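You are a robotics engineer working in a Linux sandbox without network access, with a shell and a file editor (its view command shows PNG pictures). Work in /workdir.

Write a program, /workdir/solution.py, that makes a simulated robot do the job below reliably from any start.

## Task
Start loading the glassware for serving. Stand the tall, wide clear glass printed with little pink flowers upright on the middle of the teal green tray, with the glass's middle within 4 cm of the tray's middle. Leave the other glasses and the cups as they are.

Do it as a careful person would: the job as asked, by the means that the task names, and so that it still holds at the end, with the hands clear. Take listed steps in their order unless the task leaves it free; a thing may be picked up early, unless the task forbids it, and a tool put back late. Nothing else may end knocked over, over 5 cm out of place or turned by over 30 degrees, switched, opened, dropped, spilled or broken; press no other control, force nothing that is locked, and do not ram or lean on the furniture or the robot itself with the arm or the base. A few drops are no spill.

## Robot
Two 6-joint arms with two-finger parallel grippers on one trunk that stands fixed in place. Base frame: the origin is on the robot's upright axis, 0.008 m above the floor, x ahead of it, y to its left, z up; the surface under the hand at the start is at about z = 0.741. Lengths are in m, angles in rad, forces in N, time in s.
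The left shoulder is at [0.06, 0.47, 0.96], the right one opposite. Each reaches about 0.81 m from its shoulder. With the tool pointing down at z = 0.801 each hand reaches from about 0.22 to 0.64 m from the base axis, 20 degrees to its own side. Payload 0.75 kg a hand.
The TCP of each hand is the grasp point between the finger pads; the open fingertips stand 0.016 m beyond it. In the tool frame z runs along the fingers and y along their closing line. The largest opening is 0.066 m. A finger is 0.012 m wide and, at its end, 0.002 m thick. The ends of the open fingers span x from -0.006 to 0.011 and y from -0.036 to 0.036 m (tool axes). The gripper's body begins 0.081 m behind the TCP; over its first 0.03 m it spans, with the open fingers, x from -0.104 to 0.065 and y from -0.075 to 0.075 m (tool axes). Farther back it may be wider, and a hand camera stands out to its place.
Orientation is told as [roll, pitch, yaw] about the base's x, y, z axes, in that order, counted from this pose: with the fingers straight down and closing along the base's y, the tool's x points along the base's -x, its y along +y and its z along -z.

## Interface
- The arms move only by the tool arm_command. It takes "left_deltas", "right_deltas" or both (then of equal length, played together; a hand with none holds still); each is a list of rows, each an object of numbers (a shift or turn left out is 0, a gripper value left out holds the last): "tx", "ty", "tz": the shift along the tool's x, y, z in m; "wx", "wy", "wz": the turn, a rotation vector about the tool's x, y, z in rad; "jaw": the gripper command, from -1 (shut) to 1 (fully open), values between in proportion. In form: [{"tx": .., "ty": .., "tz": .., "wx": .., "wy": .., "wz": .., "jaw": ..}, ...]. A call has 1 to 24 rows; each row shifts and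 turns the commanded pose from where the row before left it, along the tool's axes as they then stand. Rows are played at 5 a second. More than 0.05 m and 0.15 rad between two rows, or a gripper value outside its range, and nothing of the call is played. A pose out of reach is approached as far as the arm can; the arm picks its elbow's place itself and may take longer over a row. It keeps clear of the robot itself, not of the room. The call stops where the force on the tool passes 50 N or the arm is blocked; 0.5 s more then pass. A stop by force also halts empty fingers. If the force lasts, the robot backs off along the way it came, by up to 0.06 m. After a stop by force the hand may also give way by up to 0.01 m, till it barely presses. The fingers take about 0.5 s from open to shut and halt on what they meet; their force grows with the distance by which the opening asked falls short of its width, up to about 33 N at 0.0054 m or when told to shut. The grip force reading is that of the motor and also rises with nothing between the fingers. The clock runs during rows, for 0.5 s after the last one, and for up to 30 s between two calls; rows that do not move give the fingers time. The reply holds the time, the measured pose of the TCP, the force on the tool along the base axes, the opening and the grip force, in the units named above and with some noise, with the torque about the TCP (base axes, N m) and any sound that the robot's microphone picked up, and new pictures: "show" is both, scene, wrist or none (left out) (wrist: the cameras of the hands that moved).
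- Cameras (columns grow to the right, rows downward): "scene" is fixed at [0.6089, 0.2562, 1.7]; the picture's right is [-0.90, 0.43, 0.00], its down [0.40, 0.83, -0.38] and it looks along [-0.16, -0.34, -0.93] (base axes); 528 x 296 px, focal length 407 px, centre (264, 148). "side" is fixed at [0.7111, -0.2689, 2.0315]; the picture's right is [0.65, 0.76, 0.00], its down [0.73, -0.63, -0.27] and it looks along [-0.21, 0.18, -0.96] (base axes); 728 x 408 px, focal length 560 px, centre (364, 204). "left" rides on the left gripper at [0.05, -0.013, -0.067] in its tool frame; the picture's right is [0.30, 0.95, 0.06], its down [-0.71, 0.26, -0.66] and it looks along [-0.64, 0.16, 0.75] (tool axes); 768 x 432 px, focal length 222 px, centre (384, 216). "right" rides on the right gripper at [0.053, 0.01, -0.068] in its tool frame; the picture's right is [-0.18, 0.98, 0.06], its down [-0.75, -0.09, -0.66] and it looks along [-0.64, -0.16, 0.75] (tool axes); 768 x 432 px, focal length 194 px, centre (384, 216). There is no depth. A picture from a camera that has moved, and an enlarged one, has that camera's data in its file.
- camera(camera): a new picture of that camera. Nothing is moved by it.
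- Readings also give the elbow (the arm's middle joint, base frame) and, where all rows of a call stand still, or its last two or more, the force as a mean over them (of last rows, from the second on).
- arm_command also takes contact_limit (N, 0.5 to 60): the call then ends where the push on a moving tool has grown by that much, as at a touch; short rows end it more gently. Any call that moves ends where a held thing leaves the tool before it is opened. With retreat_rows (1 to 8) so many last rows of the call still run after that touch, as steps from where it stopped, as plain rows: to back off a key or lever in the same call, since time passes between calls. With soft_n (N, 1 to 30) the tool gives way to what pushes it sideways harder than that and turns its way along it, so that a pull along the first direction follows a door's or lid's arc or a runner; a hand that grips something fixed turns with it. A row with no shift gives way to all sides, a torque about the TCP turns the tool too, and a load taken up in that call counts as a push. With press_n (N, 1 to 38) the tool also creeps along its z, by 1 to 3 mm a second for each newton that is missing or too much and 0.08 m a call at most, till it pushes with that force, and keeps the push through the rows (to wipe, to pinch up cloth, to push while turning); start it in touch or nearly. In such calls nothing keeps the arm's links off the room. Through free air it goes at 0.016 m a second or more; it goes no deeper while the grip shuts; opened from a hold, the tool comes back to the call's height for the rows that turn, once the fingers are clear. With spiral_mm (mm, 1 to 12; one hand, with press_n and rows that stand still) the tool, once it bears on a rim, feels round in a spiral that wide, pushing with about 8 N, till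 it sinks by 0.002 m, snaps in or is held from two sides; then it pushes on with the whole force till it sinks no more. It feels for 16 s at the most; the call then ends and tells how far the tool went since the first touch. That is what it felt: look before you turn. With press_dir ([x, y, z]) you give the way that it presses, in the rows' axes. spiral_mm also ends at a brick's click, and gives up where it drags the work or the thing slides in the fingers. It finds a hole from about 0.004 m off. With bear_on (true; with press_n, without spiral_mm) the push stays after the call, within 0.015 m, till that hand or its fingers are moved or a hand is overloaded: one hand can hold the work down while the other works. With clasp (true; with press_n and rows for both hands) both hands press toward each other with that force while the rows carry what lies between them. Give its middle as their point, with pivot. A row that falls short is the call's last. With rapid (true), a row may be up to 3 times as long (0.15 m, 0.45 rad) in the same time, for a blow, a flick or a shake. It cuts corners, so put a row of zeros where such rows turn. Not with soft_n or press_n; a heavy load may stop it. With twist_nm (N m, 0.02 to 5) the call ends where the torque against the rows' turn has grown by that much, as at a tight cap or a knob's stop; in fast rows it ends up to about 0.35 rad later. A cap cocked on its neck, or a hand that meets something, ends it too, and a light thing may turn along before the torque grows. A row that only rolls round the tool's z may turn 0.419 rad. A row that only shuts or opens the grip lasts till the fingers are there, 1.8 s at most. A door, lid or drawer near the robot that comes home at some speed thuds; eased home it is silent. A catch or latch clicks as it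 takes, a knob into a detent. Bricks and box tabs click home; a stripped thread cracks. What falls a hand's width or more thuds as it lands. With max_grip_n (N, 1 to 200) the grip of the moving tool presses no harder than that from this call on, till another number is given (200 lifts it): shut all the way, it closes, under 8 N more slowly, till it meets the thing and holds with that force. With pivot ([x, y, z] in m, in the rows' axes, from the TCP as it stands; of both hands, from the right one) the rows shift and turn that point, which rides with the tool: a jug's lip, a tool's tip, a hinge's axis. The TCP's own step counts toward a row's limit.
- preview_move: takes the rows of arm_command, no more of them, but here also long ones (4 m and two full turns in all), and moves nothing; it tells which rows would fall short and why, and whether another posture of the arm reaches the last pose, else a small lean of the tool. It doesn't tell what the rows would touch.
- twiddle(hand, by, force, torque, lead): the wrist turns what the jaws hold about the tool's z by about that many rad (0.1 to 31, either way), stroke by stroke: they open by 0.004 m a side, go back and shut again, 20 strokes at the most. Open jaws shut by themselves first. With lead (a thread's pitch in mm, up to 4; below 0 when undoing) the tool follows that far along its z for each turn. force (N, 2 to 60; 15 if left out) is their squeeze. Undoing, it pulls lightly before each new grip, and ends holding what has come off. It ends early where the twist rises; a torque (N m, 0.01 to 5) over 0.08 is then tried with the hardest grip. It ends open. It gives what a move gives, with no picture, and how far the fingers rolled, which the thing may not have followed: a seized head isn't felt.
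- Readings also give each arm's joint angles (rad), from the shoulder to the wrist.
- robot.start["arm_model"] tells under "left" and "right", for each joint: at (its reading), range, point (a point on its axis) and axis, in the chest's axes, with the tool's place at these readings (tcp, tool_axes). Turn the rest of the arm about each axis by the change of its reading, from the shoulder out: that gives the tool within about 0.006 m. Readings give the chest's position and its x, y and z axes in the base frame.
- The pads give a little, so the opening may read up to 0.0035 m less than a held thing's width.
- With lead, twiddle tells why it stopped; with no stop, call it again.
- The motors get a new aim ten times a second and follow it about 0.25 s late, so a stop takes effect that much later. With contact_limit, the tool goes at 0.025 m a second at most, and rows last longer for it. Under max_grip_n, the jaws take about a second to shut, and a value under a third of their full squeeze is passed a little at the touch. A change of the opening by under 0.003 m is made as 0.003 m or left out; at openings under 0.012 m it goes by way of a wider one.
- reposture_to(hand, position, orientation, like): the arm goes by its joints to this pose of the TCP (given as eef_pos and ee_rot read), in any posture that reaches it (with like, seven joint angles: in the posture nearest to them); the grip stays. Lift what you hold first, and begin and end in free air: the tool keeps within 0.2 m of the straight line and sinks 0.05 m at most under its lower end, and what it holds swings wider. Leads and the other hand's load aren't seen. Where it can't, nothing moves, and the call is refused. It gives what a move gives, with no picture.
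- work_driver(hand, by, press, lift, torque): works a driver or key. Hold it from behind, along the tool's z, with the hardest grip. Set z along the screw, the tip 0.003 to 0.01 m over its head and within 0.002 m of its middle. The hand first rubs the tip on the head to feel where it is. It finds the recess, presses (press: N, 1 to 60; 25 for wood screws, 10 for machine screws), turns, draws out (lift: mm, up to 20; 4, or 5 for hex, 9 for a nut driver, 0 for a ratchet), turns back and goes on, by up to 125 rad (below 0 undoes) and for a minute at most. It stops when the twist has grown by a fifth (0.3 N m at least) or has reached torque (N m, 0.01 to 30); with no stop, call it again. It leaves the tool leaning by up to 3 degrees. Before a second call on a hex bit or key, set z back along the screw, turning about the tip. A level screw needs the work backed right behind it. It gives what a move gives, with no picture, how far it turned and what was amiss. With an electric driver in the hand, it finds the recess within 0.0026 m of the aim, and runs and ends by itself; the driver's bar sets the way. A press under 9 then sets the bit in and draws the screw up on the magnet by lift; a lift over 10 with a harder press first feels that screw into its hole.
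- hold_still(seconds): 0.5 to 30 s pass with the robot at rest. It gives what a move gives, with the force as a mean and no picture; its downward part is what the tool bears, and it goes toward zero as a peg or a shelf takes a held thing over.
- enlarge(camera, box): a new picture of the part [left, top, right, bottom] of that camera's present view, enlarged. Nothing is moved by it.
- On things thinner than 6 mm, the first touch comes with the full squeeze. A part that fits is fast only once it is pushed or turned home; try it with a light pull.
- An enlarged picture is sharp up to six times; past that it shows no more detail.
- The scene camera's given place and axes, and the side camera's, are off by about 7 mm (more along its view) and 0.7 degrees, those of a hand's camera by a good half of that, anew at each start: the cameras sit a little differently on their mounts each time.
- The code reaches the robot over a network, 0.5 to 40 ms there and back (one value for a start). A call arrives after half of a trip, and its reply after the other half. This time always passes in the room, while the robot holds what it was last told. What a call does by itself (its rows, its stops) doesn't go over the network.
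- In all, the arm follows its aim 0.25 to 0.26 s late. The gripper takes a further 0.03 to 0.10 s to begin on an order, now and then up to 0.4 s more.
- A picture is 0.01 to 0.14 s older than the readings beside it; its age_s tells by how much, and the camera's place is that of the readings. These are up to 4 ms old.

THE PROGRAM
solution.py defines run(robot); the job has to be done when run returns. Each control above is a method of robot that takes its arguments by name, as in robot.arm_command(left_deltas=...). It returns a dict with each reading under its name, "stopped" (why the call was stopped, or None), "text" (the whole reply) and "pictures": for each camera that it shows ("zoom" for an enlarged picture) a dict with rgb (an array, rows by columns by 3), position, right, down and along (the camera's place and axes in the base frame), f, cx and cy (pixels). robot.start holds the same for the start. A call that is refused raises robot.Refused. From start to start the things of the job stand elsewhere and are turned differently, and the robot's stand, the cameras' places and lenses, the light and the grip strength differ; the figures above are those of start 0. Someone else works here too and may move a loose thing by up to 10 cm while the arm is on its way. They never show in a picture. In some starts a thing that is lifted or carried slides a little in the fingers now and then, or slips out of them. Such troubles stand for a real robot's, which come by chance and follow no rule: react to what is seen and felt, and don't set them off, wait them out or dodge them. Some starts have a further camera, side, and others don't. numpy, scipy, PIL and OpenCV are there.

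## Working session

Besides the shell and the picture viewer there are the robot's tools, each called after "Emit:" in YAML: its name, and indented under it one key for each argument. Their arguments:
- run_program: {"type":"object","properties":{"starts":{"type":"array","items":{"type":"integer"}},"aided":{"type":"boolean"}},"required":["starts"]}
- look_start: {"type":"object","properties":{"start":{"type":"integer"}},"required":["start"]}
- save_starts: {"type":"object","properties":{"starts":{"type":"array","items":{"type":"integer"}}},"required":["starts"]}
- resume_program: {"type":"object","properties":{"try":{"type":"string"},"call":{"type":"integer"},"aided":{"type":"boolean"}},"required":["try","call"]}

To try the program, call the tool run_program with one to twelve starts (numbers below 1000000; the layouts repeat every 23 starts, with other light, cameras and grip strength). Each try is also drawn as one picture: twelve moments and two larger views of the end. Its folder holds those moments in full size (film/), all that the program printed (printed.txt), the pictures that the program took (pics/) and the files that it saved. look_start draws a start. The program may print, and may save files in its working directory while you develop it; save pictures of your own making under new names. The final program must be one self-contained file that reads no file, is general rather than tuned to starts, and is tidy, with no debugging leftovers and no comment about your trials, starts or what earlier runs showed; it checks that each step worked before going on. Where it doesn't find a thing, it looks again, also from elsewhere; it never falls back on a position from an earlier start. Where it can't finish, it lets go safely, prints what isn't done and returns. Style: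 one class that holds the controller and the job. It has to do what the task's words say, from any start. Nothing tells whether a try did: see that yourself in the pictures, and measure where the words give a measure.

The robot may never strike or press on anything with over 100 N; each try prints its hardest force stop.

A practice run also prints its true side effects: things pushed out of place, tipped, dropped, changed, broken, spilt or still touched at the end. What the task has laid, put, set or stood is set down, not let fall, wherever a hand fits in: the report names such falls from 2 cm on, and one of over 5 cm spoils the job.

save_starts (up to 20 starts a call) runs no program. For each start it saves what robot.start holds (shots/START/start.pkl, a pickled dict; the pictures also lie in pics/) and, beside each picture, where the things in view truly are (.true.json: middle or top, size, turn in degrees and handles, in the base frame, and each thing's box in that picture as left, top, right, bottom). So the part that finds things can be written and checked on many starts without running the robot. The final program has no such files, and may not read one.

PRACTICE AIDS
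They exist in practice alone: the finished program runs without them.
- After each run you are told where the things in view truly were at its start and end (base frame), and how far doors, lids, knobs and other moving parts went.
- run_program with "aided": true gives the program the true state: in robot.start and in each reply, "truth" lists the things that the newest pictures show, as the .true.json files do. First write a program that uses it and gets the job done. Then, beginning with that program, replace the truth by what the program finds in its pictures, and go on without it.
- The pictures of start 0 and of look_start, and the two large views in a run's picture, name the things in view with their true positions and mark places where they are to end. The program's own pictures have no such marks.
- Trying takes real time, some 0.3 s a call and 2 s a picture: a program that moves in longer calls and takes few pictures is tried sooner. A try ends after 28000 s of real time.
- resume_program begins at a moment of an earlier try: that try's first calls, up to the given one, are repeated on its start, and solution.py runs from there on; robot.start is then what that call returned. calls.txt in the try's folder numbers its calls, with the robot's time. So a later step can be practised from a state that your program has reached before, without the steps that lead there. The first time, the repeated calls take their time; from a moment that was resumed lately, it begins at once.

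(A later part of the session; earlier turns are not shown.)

Emit:
run_program:
  starts: [1012,1013,1014,1015,1016,1017,1018,1019,1020,1021,1022]

```text
start 1012: the program ran to its end; ended at 83 s after 57 calls; force stops 0; side effects: none; picture: runs/024_start1012/film.png
truly, at the start (base frame, m): floral glass middle [0.387, -0.098, 0.809], turned 28.0 degrees; tray green top [0.638, 0.086, 0.745], turned 88.0 degrees; slim glass middle [0.388, -0.193, 0.815], turned -21.0 degrees; short glass middle [0.399, 0.133, 0.788], turned 95.0 degrees; plain highball glass middle [0.332, -0.022, 0.813], turned -21.0 degrees; faceted glass middle [0.39, -0.268, 0.805], turned 54.0 degrees; short glass middle [0.389, 0.264, 0.788], turned 74.0 degrees; short glass middle [0.372, 0.052, 0.788], turned 104.0 degrees; dimpled glass middle [0.487, 0.294, 0.784], turned 104.0 degrees; plastic cup middle [0.312, -0.348, 0.795], turned -130.0 degrees; mint plastic cup middle [0.454, -0.367, 0.795], turned -111.0 degrees; short glass middle [0.312, 0.381, 0.788], turned 104.0 degrees; dimpled glass middle [0.465, 0.391, 0.784], turned 104.0 degrees; dimpled glass middle [0.596, 0.291, 0.784], turned 23.0 degrees; tray middle [0.63, -0.201, 0.752], turned 89.0 degrees; pale grey plastic cup middle [0.525, -0.411, 0.795], turned 89.0 degrees
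truly, at the end (base frame, m): floral glass middle [0.636, 0.085, 0.813], turned 20.0 degrees; tray green top [0.638, 0.086, 0.745], turned 88.0 degrees; plastic cup middle [0.312, -0.348, 0.795], turned -130.0 degrees; water jug middle [0.311, 0.734, 0.831], turned 59.0 degrees; coaster middle [0.283, 0.593, 0.744], turned 98.0 degrees; faceted glass middle [0.39, -0.268, 0.805], turned 54.0 degrees; plastic cup middle [0.421, -0.462, 0.795], turned -71.0 degrees; dimpled glass middle [0.404, 0.479, 0.784], turned 79.0 degrees; mint plastic cup middle [0.454, -0.367, 0.795], turned -111.0 degrees; slim glass middle [0.388, -0.193, 0.815], turned -21.0 degrees; short glass middle [0.312, 0.381, 0.788], turned 104.0 degrees; coaster middle [0.427, 0.594, 0.744], turned 89.0 degrees; pale grey plastic cup middle [0.525, -0.411, 0.795], turned 89.0 degrees; dimpled glass middle [0.506, 0.492, 0.784], turned 54.0 degrees; navy plastic cup middle [0.507, -0.51, 0.795], turned -111.0 degrees; dimpled glass middle [0.465, 0.391, 0.784], turned 104.0 degrees
The flowered glass stands 0.4 cm from the teal tray's middle.

start 1013: the program ran to its end; ended at 66 s after 49 calls; force stops 0; side effects: none; picture: runs/024_start1013/film.png
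truly, at the start (base frame, m): floral glass middle [0.393, -0.061, 0.727], turned 28.0 degrees; tray green top [0.618, 0.107, 0.67], turned 89.0 degrees; slim glass middle [0.398, -0.143, 0.732], turned -21.0 degrees; faceted glass middle [0.399, -0.21, 0.723], turned 54.0 degrees; plastic cup middle [0.327, -0.269, 0.713], turned -54.0 degrees; short glass middle [0.369, 0.167, 0.708], turned 122.0 degrees; short glass middle [0.358, 0.087, 0.708], turned 123.0 degrees; mint plastic cup middle [0.457, -0.3, 0.713], turned -111.0 degrees; plain highball glass middle [0.347, 0.01, 0.731], turned -21.0 degrees; short glass middle [0.365, 0.262, 0.708], turned 100.0 degrees; dimpled glass middle [0.486, 0.295, 0.705], turned 104.0 degrees; plastic cup middle [0.428, -0.385, 0.713], turned -71.0 degrees; pale grey plastic cup middle [0.521, -0.339, 0.713], turned 89.0 degrees; short glass middle [0.377, 0.368, 0.708], turned 104.0 degrees; dimpled glass middle [0.466, 0.382, 0.705], turned 104.0 degrees; tray middle [0.616, -0.15, 0.677], turned 89.0 degrees
truly, at the end (base frame, m): floral glass middle [0.619, 0.099, 0.73], turned 15.0 degrees; tray green top [0.618, 0.107, 0.67], turned 89.0 degrees; plastic cup middle [0.327, -0.269, 0.713], turned -54.0 degrees; short glass middle [0.377, 0.368, 0.708], turned 104.0 degrees; short glass middle [0.365, 0.262, 0.708], turned 100.0 degrees; plastic cup middle [0.428, -0.385, 0.713], turned -71.0 degrees; dimpled glass middle [0.412, 0.461, 0.705], turned 79.0 degrees; faceted glass middle [0.399, -0.21, 0.723], turned 54.0 degrees; mint plastic cup middle [0.457, -0.3, 0.713], turned -111.0 degrees
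The flowered glass stands 0.7 cm from the teal tray's middle.

start 1014: the program ran to its end; ended at 73 s after 53 calls; force stops 0; side effects: none; picture: runs/024_start1014/film.png
truly, at the start (base frame, m): floral glass middle [0.421, -0.048, 0.779], turned 35.0 degrees; tray green top [0.648, 0.128, 0.716], turned 89.0 degrees; short glass middle [0.425, 0.168, 0.758], turned 104.0 degrees; short glass middle [0.338, 0.132, 0.758], turned 130.0 degrees; short glass middle [0.371, 0.283, 0.758], turned 66.0 degrees; plain highball glass middle [0.357, 0.026, 0.783], turned -21.0 degrees; dimpled glass middle [0.508, 0.33, 0.755], turned 104.0 degrees; short glass middle [0.348, 0.389, 0.758], turned 65.0 degrees; dimpled glass middle [0.487, 0.422, 0.755], turned 104.0 degrees; dimpled glass middle [0.613, 0.327, 0.755], turned 26.0 degrees; slim glass middle [0.386, -0.13, 0.784], turned -18.0 degrees; tray middle [0.648, 0.128, 0.723], turned 89.0 degrees; olive plastic cup middle [0.593, -0.489, 0.763], turned -71.0 degrees; navy plastic cup middle [0.525, -0.444, 0.763], turned -111.0 degrees; dimpled glass middle [0.429, 0.508, 0.755], turned 79.0 degrees; dimpled glass middle [0.607, 0.441, 0.755], turned 104.0 degrees
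truly, at the end (base frame, m): floral glass middle [0.643, 0.115, 0.783], turned 24.0 degrees; tray green top [0.649, 0.128, 0.716], turned 89.0 degrees; short glass middle [0.348, 0.389, 0.758], turned 65.0 degrees; dimpled glass middle [0.429, 0.508, 0.755], turned 79.0 degrees; water jug middle [0.34, 0.753, 0.801], turned 59.0 degrees; coaster middle [0.312, 0.617, 0.715], turned 98.0 degrees; dimpled glass middle [0.487, 0.422, 0.755], turned 104.0 degrees; short glass middle [0.371, 0.283, 0.758], turned 66.0 degrees; coaster middle [0.451, 0.618, 0.715], turned 89.0 degrees; dimpled glass middle [0.526, 0.519, 0.755], turned 54.0 degrees
The flowered glass stands 1.2 cm from the teal tray's middle.

start 1015: the program ran to its end; ended at 59 s after 50 calls; force stops 0; side effects: none; picture: runs/024_start1015/film.png
truly, at the start (base frame, m): floral glass middle [0.378, 0.175, 0.704], turned 71.0 degrees; tray green top [0.43, 0.449, 0.65], turned 131.0 degrees; short glass middle [0.229, 0.354, 0.686], turned 100.0 degrees; dimpled glass middle [0.215, 0.494, 0.683], turned 147.0 degrees; short glass middle [0.167, 0.419, 0.686], turned 143.0 degrees; dimpled glass middle [0.278, 0.562, 0.683], turned 72.0 degrees; short glass middle [0.284, 0.271, 0.686], turned 147.0 degrees; dimpled glass middle [0.145, 0.542, 0.683], turned 147.0 degrees; tray middle [0.43, 0.449, 0.656], turned 131.0 degrees; short glass middle [0.09, 0.474, 0.686], turned 147.0 degrees; plain highball glass middle [0.301, 0.201, 0.707], turned 22.0 degrees; dimpled glass middle [0.213, 0.628, 0.683], turned 147.0 degrees; dimpled glass middle [0.363, 0.634, 0.683], turned 100.0 degrees; dimpled glass middle [0.054, 0.563, 0.683], turned 122.0 degrees; dimpled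 glass middle [0.112, 0.63, 0.683], turned 97.0 degrees; dimpled glass middle [0.282, 0.696, 0.683], turned 147.0 degrees
truly, at the end (base frame, m): floral glass middle [0.441, 0.446, 0.707], turned 70.0 degrees; tray green top [0.43, 0.449, 0.65], turned 131.0 degrees; dimpled glass middle [0.215, 0.494, 0.683], turned 147.0 degrees; dimpled glass middle [0.278, 0.562, 0.683], turned 72.0 degrees; short glass middle [0.167, 0.419, 0.686], turned 143.0 degrees; short glass middle [0.229, 0.354, 0.686], turned 100.0 degrees; dimpled glass middle [0.145, 0.542, 0.683], turned 147.0 degrees; dimpled glass middle [0.213, 0.628, 0.683], turned 147.0 degrees; short glass middle [0.09, 0.474, 0.686], turned 147.0 degrees; dimpled glass middle [0.363, 0.634, 0.683], turned 100.0 degrees
The flowered glass stands 0.7 cm from the teal tray's middle.

start 1016: the program ran to its end; ended at 73 s after 56 calls; force stops 0; side effects: none; picture: runs/024_start1016/film.png
truly, at the start (base frame, m): floral glass middle [0.402, -0.059, 0.708], turned 41.0 degrees; tray green top [0.587, 0.127, 0.652], turned 95.0 degrees; slim glass middle [0.404, -0.135, 0.713], turned -14.0 degrees; faceted glass middle [0.366, -0.21, 0.704], turned 84.0 degrees; plain highball glass middle [0.339, 0.006, 0.712], turned -14.0 degrees; plastic cup middle [0.366, -0.293, 0.693], turned -108.0 degrees; short glass middle [0.37, 0.169, 0.69], turned 112.0 degrees; mint plastic cup middle [0.478, -0.278, 0.693], turned -104.0 degrees; short glass middle [0.326, 0.092, 0.69], turned 91.0 degrees; short glass middle [0.333, 0.259, 0.69], turned 130.0 degrees; dimpled glass middle [0.441, 0.292, 0.687], turned 111.0 degrees; pale grey plastic cup middle [0.543, -0.308,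 0.693], turned 96.0 degrees; plastic cup middle [0.46, -0.363, 0.693], turned -64.0 degrees; short glass middle [0.329, 0.35, 0.69], turned 111.0 degrees; tray middle [0.613, -0.118, 0.658], turned 95.0 degrees; dimpled glass middle [0.413, 0.372, 0.687], turned 111.0 degrees
truly, at the end (base frame, m): floral glass middle [0.586, 0.124, 0.712], turned 51.0 degrees; tray green top [0.587, 0.127, 0.652], turned 95.0 degrees; water jug middle [0.246, 0.651, 0.726], turned 66.0 degrees; dimpled glass middle [0.352, 0.442, 0.687], turned 86.0 degrees; coaster middle [0.237, 0.527, 0.651], turned 105.0 degrees; short glass middle [0.329, 0.35, 0.69], turned 111.0 degrees; dimpled glass middle [0.438, 0.463, 0.687], turned 61.0 degrees; coaster middle [0.36, 0.543, 0.651], turned 96.0 degrees
The flowered glass stands 0.1 cm from the teal tray's middle.

start 1017: the program ran to its end; ended at 116 s after 83 calls; force stops 0; side effects: none; picture: runs/024_start1017/film.png
truly, at the start (base frame, m): floral glass middle [0.436, -0.028, 0.819], turned 7.0 degrees; tray green top [0.69, 0.14, 0.753], turned 85.0 degrees; slim glass middle [0.417, -0.119, 0.826], turned -26.0 degrees; plain highball glass middle [0.377, 0.057, 0.824], turned -26.0 degrees; faceted glass middle [0.404, -0.216, 0.815], turned 12.0 degrees; short glass middle [0.423, 0.127, 0.798], turned 99.0 degrees; short glass middle [0.46, 0.197, 0.798], turned 99.0 degrees; short glass middle [0.453, 0.314, 0.798], turned 123.0 degrees; plastic cup middle [0.339, -0.302, 0.799], turned -100.0 degrees; mint plastic cup middle [0.466, -0.3, 0.799], turned -116.0 degrees; dimpled glass middle [0.562, 0.358, 0.794], turned 99.0 degrees; short glass middle [0.389, 0.465, 0.798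], turned 122.0 degrees; plastic cup middle [0.425, -0.391, 0.799], turned -76.0 degrees; pale grey plastic cup middle [0.533, -0.35, 0.799], turned 84.0 degrees; tray middle [0.658, -0.15, 0.76], turned 83.0 degrees; dimpled glass middle [0.549, 0.456, 0.794], turned 99.0 degrees
truly, at the end (base frame, m): floral glass middle [0.686, 0.146, 0.824], turned 4.0 degrees; tray green top [0.69, 0.14, 0.753], turned 85.0 degrees; plastic cup middle [0.339, -0.302, 0.799], turned -100.0 degrees; short glass middle [0.389, 0.465, 0.798], turned 122.0 degrees; plastic cup middle [0.425, -0.391, 0.799], turned -76.0 degrees; faceted glass middle [0.404, -0.216, 0.815], turned 12.0 degrees; mint plastic cup middle [0.466, -0.3, 0.799], turned -116.0 degrees; short glass middle [0.453, 0.314, 0.798], turned 123.0 degrees; dimpled glass middle [0.496, 0.55, 0.794], turned 74.0 degrees; navy plastic cup middle [0.506, -0.448, 0.799], turned -116.0 degrees; coaster middle [0.386, 0.675, 0.751], turned 93.0 degrees; slim glass middle [0.417, -0.119, 0.826], turned -26.0 degrees; pale grey plastic cup middle [0.533, -0.35, 0.799], turned 84.0 degrees; dimpled glass middle [0.549, 0.456, 0.794], turned 99.0 degrees; dimpled glass middle [0.562, 0.358, 0.794], turned 99.0 degrees; short glass middle [0.46, 0.197, 0.798], turned 99.0 degrees
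Setback: the glass has slid toward the fingertips and needs a new grip.
The flowered glass stands 0.7 cm from the teal tray's middle.

start 1018: the program ran to its end; ended at 68 s after 50 calls; force stops 0; side effects: none; picture: runs/024_start1018/film.png
truly, at the start (base frame, m): floral glass middle [0.446, -0.028, 0.822], turned 43.0 degrees; tray green top [0.659, 0.181, 0.757], turned 96.0 degrees; plain highball glass middle [0.372, 0.035, 0.827], turned -13.0 degrees; slim glass middle [0.43, -0.13, 0.828], turned -40.0 degrees; short glass middle [0.372, 0.216, 0.801], turned 56.0 degrees; short glass middle [0.385, 0.327, 0.801], turned 115.0 degrees; short glass middle [0.402, 0.114, 0.801], turned 112.0 degrees; faceted glass middle [0.462, -0.202, 0.818], turned 62.0 degrees; dimpled glass middle [0.486, 0.371, 0.797], turned 112.0 degrees; short glass middle [0.319, 0.436, 0.801], turned 85.0 degrees; plastic cup middle [0.441, -0.301, 0.806], turned -109.0 degrees; dimpled glass middle [0.451, 0.464, 0.797], turned 112.0 degrees; dimpled glass middle [0.591, 0.394, 0.797], turned 37.0 degrees; dimpled glass middle [0.379, 0.544, 0.797], turned 87.0 degrees; mint plastic cup middle [0.539, -0.293, 0.806], turned -103.0 degrees; tray middle [0.659, 0.181, 0.764], turned 96.0 degrees
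truly, at the end (base frame, m): floral glass middle [0.647, 0.175, 0.827], turned 66.0 degrees; tray green top [0.659, 0.181, 0.757], turned 96.0 degrees; water jug middle [0.254, 0.786, 0.851], turned 67.0 degrees; dimpled glass middle [0.379, 0.544, 0.797], turned 87.0 degrees; short glass middle [0.319, 0.436, 0.801], turned 85.0 degrees; coaster middle [0.244, 0.641, 0.756], turned 106.0 degrees; coaster middle [0.387, 0.661, 0.756], turned 97.0 degrees; dimpled glass middle [0.451, 0.464, 0.797], turned 112.0 degrees; dimpled glass middle [0.479, 0.57, 0.797], turned 62.0 degrees; plastic cup middle [0.441, -0.301, 0.806], turned -109.0 degrees; plastic cup middle [0.519, -0.392, 0.806], turned -63.0 degrees; short glass middle [0.385, 0.327, 0.801], turned 115.0 degrees; dimpled glass middle [0.486, 0.371, 0.797], turned 112.0 degrees
The flowered glass stands 1.1 cm from the teal tray's middle.

start 1019: the program ran to its end; ended at 67 s after 55 calls; force stops 0; side effects: none; picture: runs/024_start1019/film.png
truly, at the start (base frame, m): floral glass middle [0.37, -0.054, 0.807], turned 34.0 degrees; tray green top [0.612, 0.151, 0.744], turned 92.0 degrees; plain highball glass middle [0.32, 0.027, 0.812], turned -17.0 degrees; slim glass middle [0.34, -0.145, 0.813], turned 9.0 degrees; short glass middle [0.335, 0.203, 0.787], turned 151.0 degrees; short glass middle [0.355, 0.102, 0.787], turned 108.0 degrees; short glass middle [0.354, 0.305, 0.787], turned 76.0 degrees; faceted glass middle [0.392, -0.214, 0.803], turned 58.0 degrees; dimpled glass middle [0.455, 0.35, 0.783], turned 108.0 degrees; dimpled glass middle [0.56, 0.366, 0.783], turned 33.0 degrees; tray middle [0.612, 0.151, 0.751], turned 92.0 degrees; dimpled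 glass middle [0.427, 0.444, 0.783], turned 108.0 degrees; plastic cup middle [0.367, -0.327, 0.792], turned -127.0 degrees; short glass middle [0.281, 0.428, 0.787], turned 95.0 degrees; mint plastic cup middle [0.462, -0.309, 0.792], turned -107.0 degrees; dimpled glass middle [0.55, 0.471, 0.783], turned 108.0 degrees
truly, at the end (base frame, m): floral glass middle [0.616, 0.147, 0.812], turned 23.0 degrees; tray green top [0.613, 0.151, 0.744], turned 92.0 degrees; water jug middle [0.254, 0.776, 0.833], turned 63.0 degrees; dimpled glass middle [0.361, 0.528, 0.783], turned 83.0 degrees; short glass middle [0.281, 0.428, 0.787], turned 95.0 degrees; coaster middle [0.234, 0.633, 0.743], turned 102.0 degrees; plastic cup middle [0.367, -0.327, 0.792], turned -127.0 degrees; slim glass middle [0.34, -0.145, 0.813], turned 9.0 degrees; coaster middle [0.377, 0.644, 0.743], turned 93.0 degrees; dimpled glass middle [0.461, 0.547, 0.783], turned 58.0 degrees; dimpled glass middle [0.427, 0.444, 0.783], turned 108.0 degrees; faceted glass middle [0.392, -0.214, 0.803], turned 58.0 degrees; short glass middle [0.354, 0.305, 0.787], turned 76.0 degrees; plastic cup middle [0.435, -0.405, 0.792], turned -67.0 degrees; mint plastic cup middle [0.462, -0.309, 0.792], turned -107.0 degrees; dimpled glass middle [0.455, 0.35, 0.783], turned 108.0 degrees
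The flowered glass stands 0.4 cm from the teal tray's middle.

start 1020: the program ran to its end; ended at 64 s after 51 calls; force stops 0; side effects: none; picture: runs/024_start1020/film.png
truly, at the start (base frame, m): floral glass middle [0.382, -0.093, 0.791], turned 36.0 degrees; tray green top [0.608, 0.106, 0.729], turned 93.0 degrees; slim glass middle [0.39, -0.184, 0.796], turned -16.0 degrees; short glass middle [0.379, 0.127, 0.771], turned 109.0 degrees; plain highball glass middle [0.322, -0.021, 0.795], turned -16.0 degrees; short glass middle [0.356, 0.053, 0.771], turned 109.0 degrees; short glass middle [0.352, 0.276, 0.771], turned 109.0 degrees; faceted glass middle [0.397, -0.256, 0.787], turned 59.0 degrees; dimpled glass middle [0.45, 0.298, 0.767], turned 109.0 degrees; plastic cup middle [0.336, -0.367, 0.775], turned -49.0 degrees; mint plastic cup middle [0.447, -0.346, 0.775], turned -131.0 degrees; short glass middle [0.28, 0.4, 0.771], turned 148.0 degrees; dimpled glass middle [0.421, 0.39, 0.767], turned 109.0 degrees; dimpled glass middle [0.554, 0.315, 0.767], turned 34.0 degrees; tray middle [0.608, 0.106, 0.736], turned 93.0 degrees; dimpled glass middle [0.355, 0.472, 0.767], turned 84.0 degrees
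truly, at the end (base frame, m): floral glass middle [0.604, 0.103, 0.795], turned 59.0 degrees; tray green top [0.608, 0.106, 0.729], turned 93.0 degrees; short glass middle [0.28, 0.4, 0.771], turned 148.0 degrees; plastic cup middle [0.336, -0.367, 0.775], turned -49.0 degrees; short glass middle [0.352, 0.276, 0.771], turned 109.0 degrees; dimpled glass middle [0.355, 0.472, 0.767], turned 84.0 degrees; dimpled glass middle [0.421, 0.39, 0.767], turned 109.0 degrees; faceted glass middle [0.397, -0.256, 0.787], turned 59.0 degrees; slim glass middle [0.39, -0.184, 0.796], turned -16.0 degrees; dimpled glass middle [0.45, 0.298, 0.767], turned 109.0 degrees; mint plastic cup middle [0.447, -0.346, 0.775], turned -131.0 degrees; coaster middle [0.229, 0.573, 0.728], turned 103.0 degrees; dimpled glass middle [0.453, 0.492, 0.767], turned 59.0 degrees; plastic cup middle [0.443, -0.443, 0.775], turned -66.0 degrees; short glass middle [0.379, 0.127, 0.771], turned 109.0 degrees; water jug middle [0.246, 0.714, 0.817], turned 64.0 degrees
The flowered glass stands 0.7 cm from the teal tray's middle.

start 1021: the program ran to its end; ended at 73 s after 52 calls; force stops 0; side effects: none; picture: runs/024_start1021/film.png
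truly, at the start (base frame, m): floral glass middle [0.372, -0.034, 0.815], turned 25.0 degrees; tray green top [0.626, 0.145, 0.754], turned 88.0 degrees; short glass middle [0.385, 0.2, 0.795], turned 87.0 degrees; short glass middle [0.359, 0.114, 0.795], turned 103.0 degrees; short glass middle [0.373, 0.313, 0.795], turned 107.0 degrees; slim glass middle [0.372, -0.131, 0.821], turned -22.0 degrees; plain highball glass middle [0.318, 0.041, 0.82], turned -22.0 degrees; faceted glass middle [0.372, -0.206, 0.811], turned 53.0 degrees; dimpled glass middle [0.478, 0.355, 0.792], turned 103.0 degrees; plastic cup middle [0.302, -0.313, 0.801], turned -72.0 degrees; mint plastic cup middle [0.425, -0.3, 0.801], turned -90.0 degrees; short glass middle [0.303, 0.438, 0.795], turned 114.0 degrees; dimpled glass middle [0.457, 0.452, 0.792], turned 103.0 degrees; dimpled glass middle [0.585, 0.363, 0.792], turned 28.0 degrees; tray middle [0.626, 0.145, 0.761], turned 88.0 degrees; pale grey plastic cup middle [0.505, -0.351, 0.801], turned 88.0 degrees
truly, at the end (base frame, m): floral glass middle [0.624, 0.143, 0.82], turned 27.0 degrees; tray green top [0.626, 0.145, 0.754], turned 88.0 degrees; short glass middle [0.303, 0.438, 0.795], turned 114.0 degrees; plastic cup middle [0.401, -0.401, 0.801], turned -72.0 degrees; plastic cup middle [0.302, -0.313, 0.801], turned -72.0 degrees; dimpled glass middle [0.398, 0.541, 0.792], turned 78.0 degrees; coaster middle [0.278, 0.657, 0.753], turned 97.0 degrees; navy plastic cup middle [0.486, -0.45, 0.801], turned -112.0 degrees; dimpled glass middle [0.457, 0.452, 0.792], turned 103.0 degrees; mint plastic cup middle [0.425, -0.3, 0.801], turned -90.0 degrees; water jug middle [0.308, 0.798, 0.84], turned 58.0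 degrees; short glass middle [0.373, 0.313, 0.795], turned 107.0 degrees; dimpled glass middle [0.5, 0.552, 0.792], turned 53.0 degrees; coaster middle [0.422, 0.656, 0.753], turned 88.0 degrees; pale grey plastic cup middle [0.505, -0.351, 0.801], turned 88.0 degrees; faceted glass middle [0.372, -0.206, 0.811], turned 53.0 degrees
The flowered glass stands 0.3 cm from the teal tray's middle.

start 1022: the program ran to its end; ended at 74 s after 60 calls; force stops 0; side effects: none; picture: runs/024_start1022/film.png
truly, at the start (base frame, m): floral glass middle [0.387, 0.183, 0.715], turned 73.0 degrees; tray green top [0.427, 0.454, 0.658], turned 132.0 degrees; slim glass middle [0.418, 0.109, 0.721], turned 42.0 degrees; tray middle [0.427, 0.454, 0.664], turned 132.0 degrees; plain highball glass middle [0.3, 0.202, 0.719], turned 23.0 degrees; short glass middle [0.231, 0.336, 0.696], turned 138.0 degrees; short glass middle [0.28, 0.273, 0.696], turned 148.0 degrees; dimpled glass middle [0.206, 0.499, 0.693], turned 148.0 degrees; faceted glass middle [0.486, 0.08, 0.711], turned 98.0 degrees; dimpled glass middle [0.269, 0.57, 0.693], turned 73.0 degrees; plastic cup middle [0.531, -0.007, 0.699], turned -66.0 degrees; dimpled glass middle [0.367, 0.678, 0.693], turned 80.0 degrees; dimpled glass middle [0.134, 0.547, 0.693], turned 148.0 degrees; dimpled glass middle [0.202, 0.636, 0.693], turned 148.0 degrees; mint plastic cup middle [0.589, 0.055, 0.699], turned -67.0 degrees; tray middle [0.6, 0.269, 0.664], turned 132.0 degrees
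truly, at the end (base frame, m): floral glass middle [0.433, 0.45, 0.719], turned 73.0 degrees; tray green top [0.427, 0.454, 0.658], turned 132.0 degrees; dimpled glass middle [0.202, 0.636, 0.693], turned 148.0 degrees; dimpled glass middle [0.098, 0.637, 0.693], turned 98.0 degrees; dimpled glass middle [0.134, 0.547, 0.693], turned 148.0 degrees; dimpled glass middle [0.271, 0.707, 0.693], turned 148.0 degrees; dimpled glass middle [0.269, 0.57, 0.693], turned 73.0 degrees; dimpled glass middle [0.206, 0.499, 0.693], turned 148.0 degrees; teaspoon middle [0.134, 0.751, 0.66], turned -138.0 degrees; dimpled glass middle [0.367, 0.678, 0.693], turned 80.0 degrees; short glass middle [0.15, 0.428, 0.696], turned 148.0 degrees
The flowered glass stands 0.7 cm from the teal tray's middle.
```

```bash
cd /workdir && python3 - <<'E'
import glob,cv2,numpy as np
ims=[]
for d in sorted(glob.glob('runs/02[34]_start*')):
    im=cv2.imread(sorted(glob.glob(d+'/film/*.png'))[-1]); h,w=im.shape[:2]
    im=cv2.resize(im[int(h*.12):,int(w*.14):int(w*.86)],(330,228),interpolation=cv2.INTER_AREA)
    cv2.putText(im,d[-4:],(4,16),0,0.55,(0,255,255),2); ims.append(im)
ims+= [np.zeros_like(ims[0])]*(-len(ims)%5)
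cv2.imwrite('v/ends.png',np.vstack([np.hstack(ims[i:i+5]) for i in range(0,len(ims),5)]))
E
cmp solution.py runs/024_start1022/solution.py && cmp solution.py runs/023_start1000/solution.py && echo "solution.py is the file that was run"
```

```text
solution.py is the file that was run
```

View /workdir/v/ends.png

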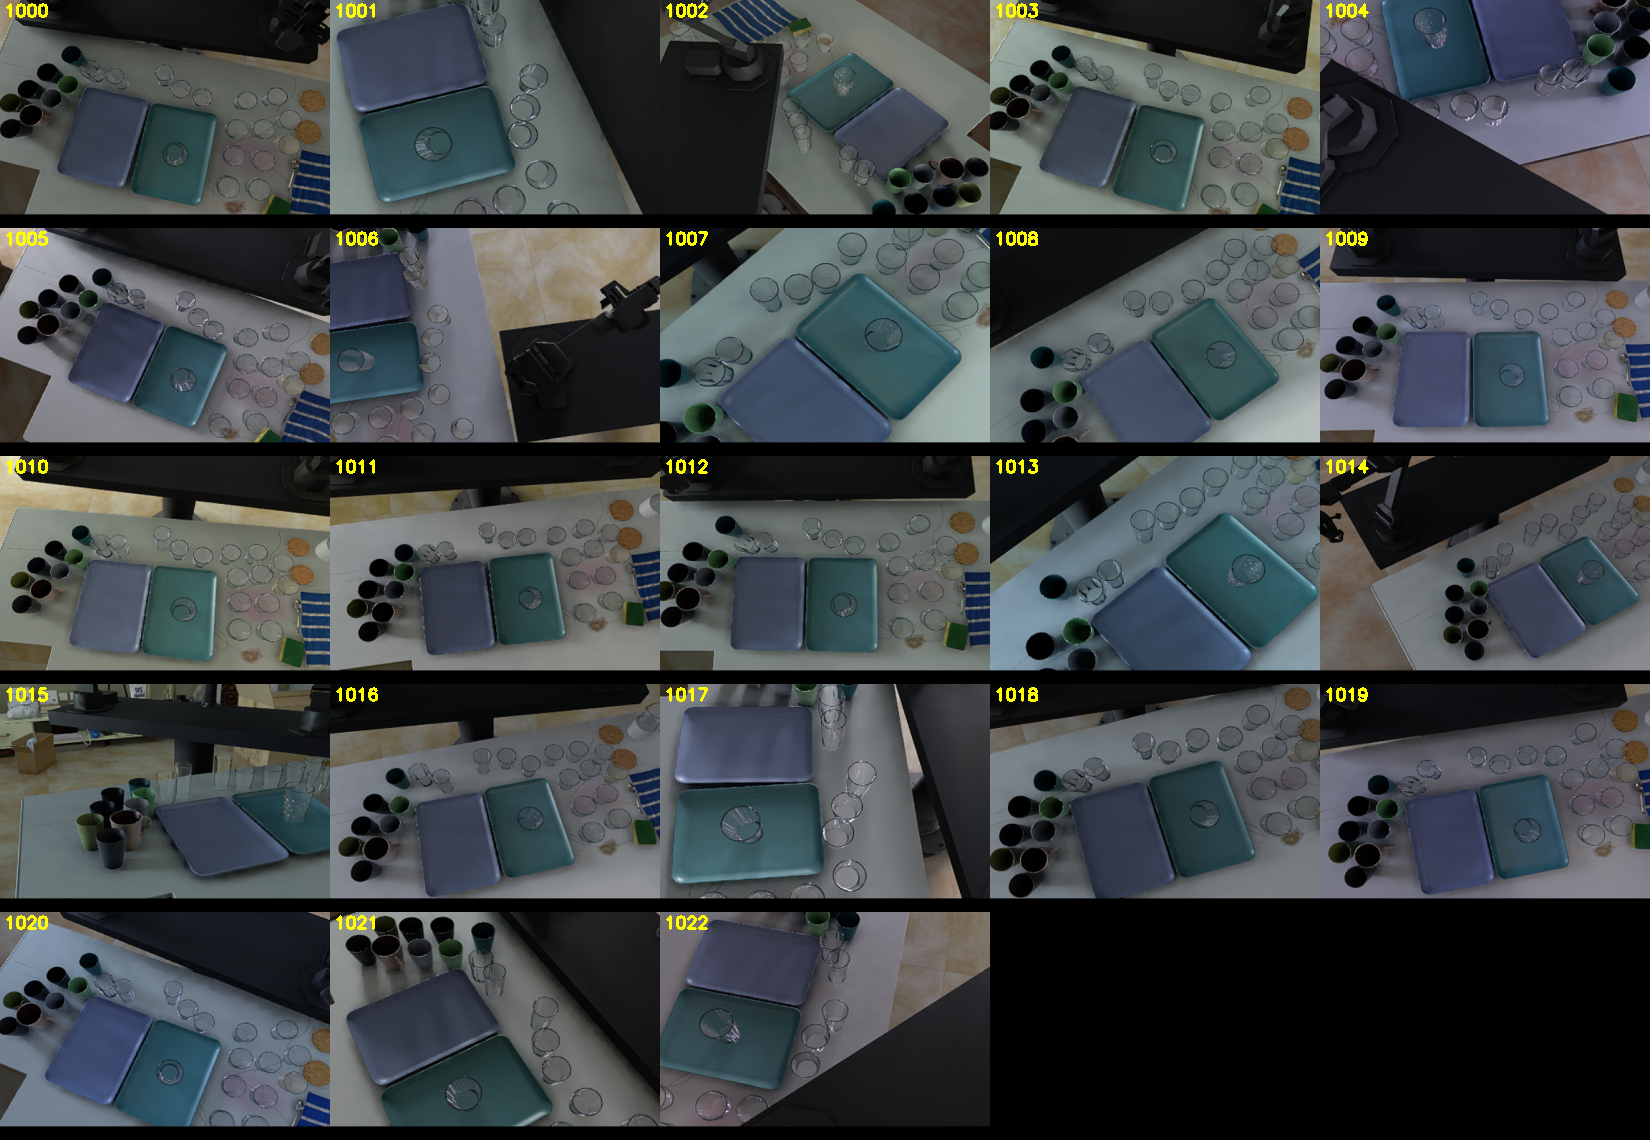

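View /workdir/runs/024_start1017/film.png

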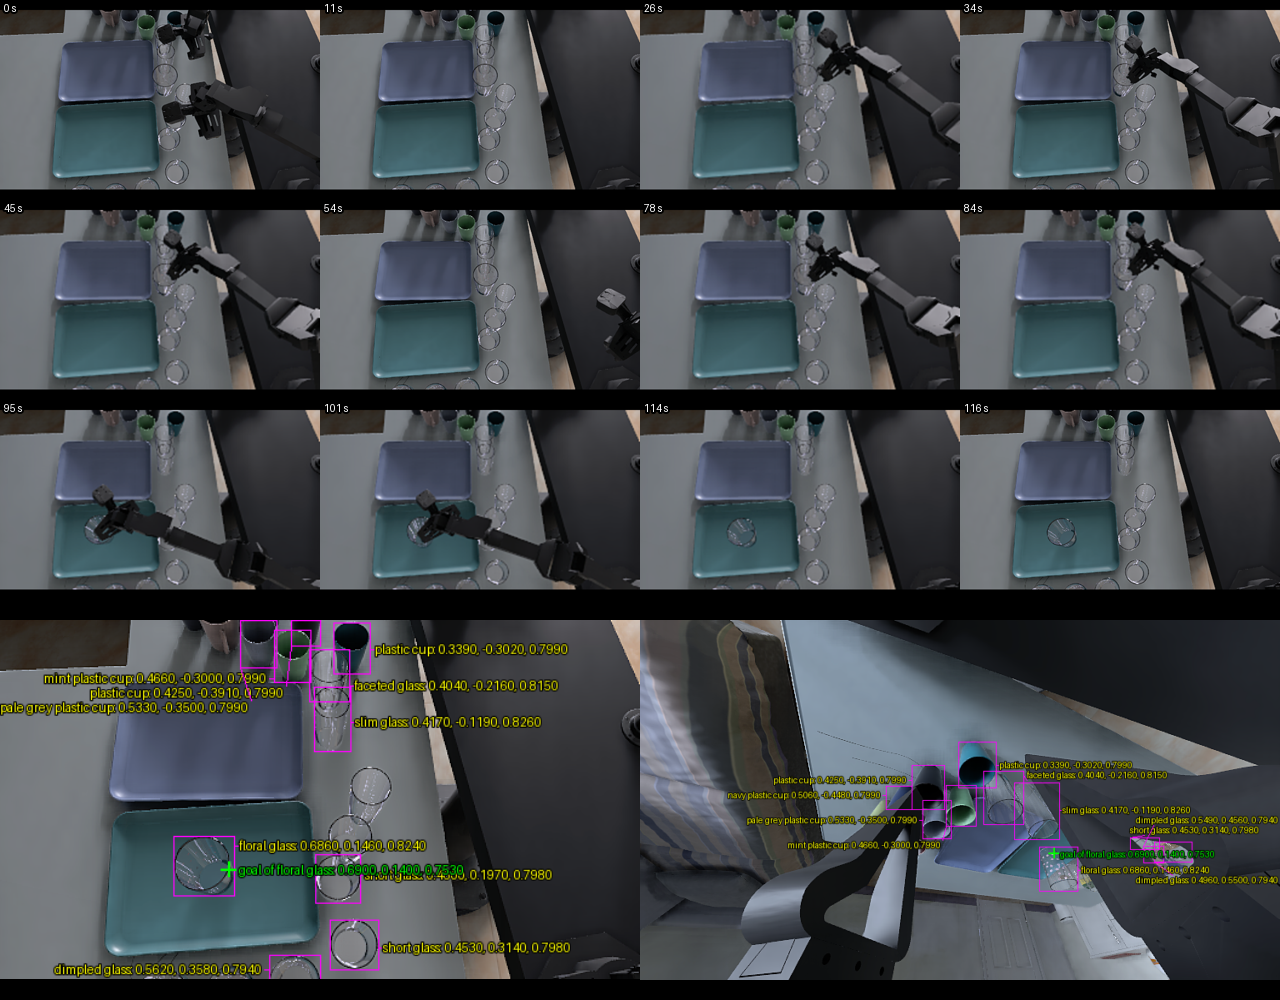

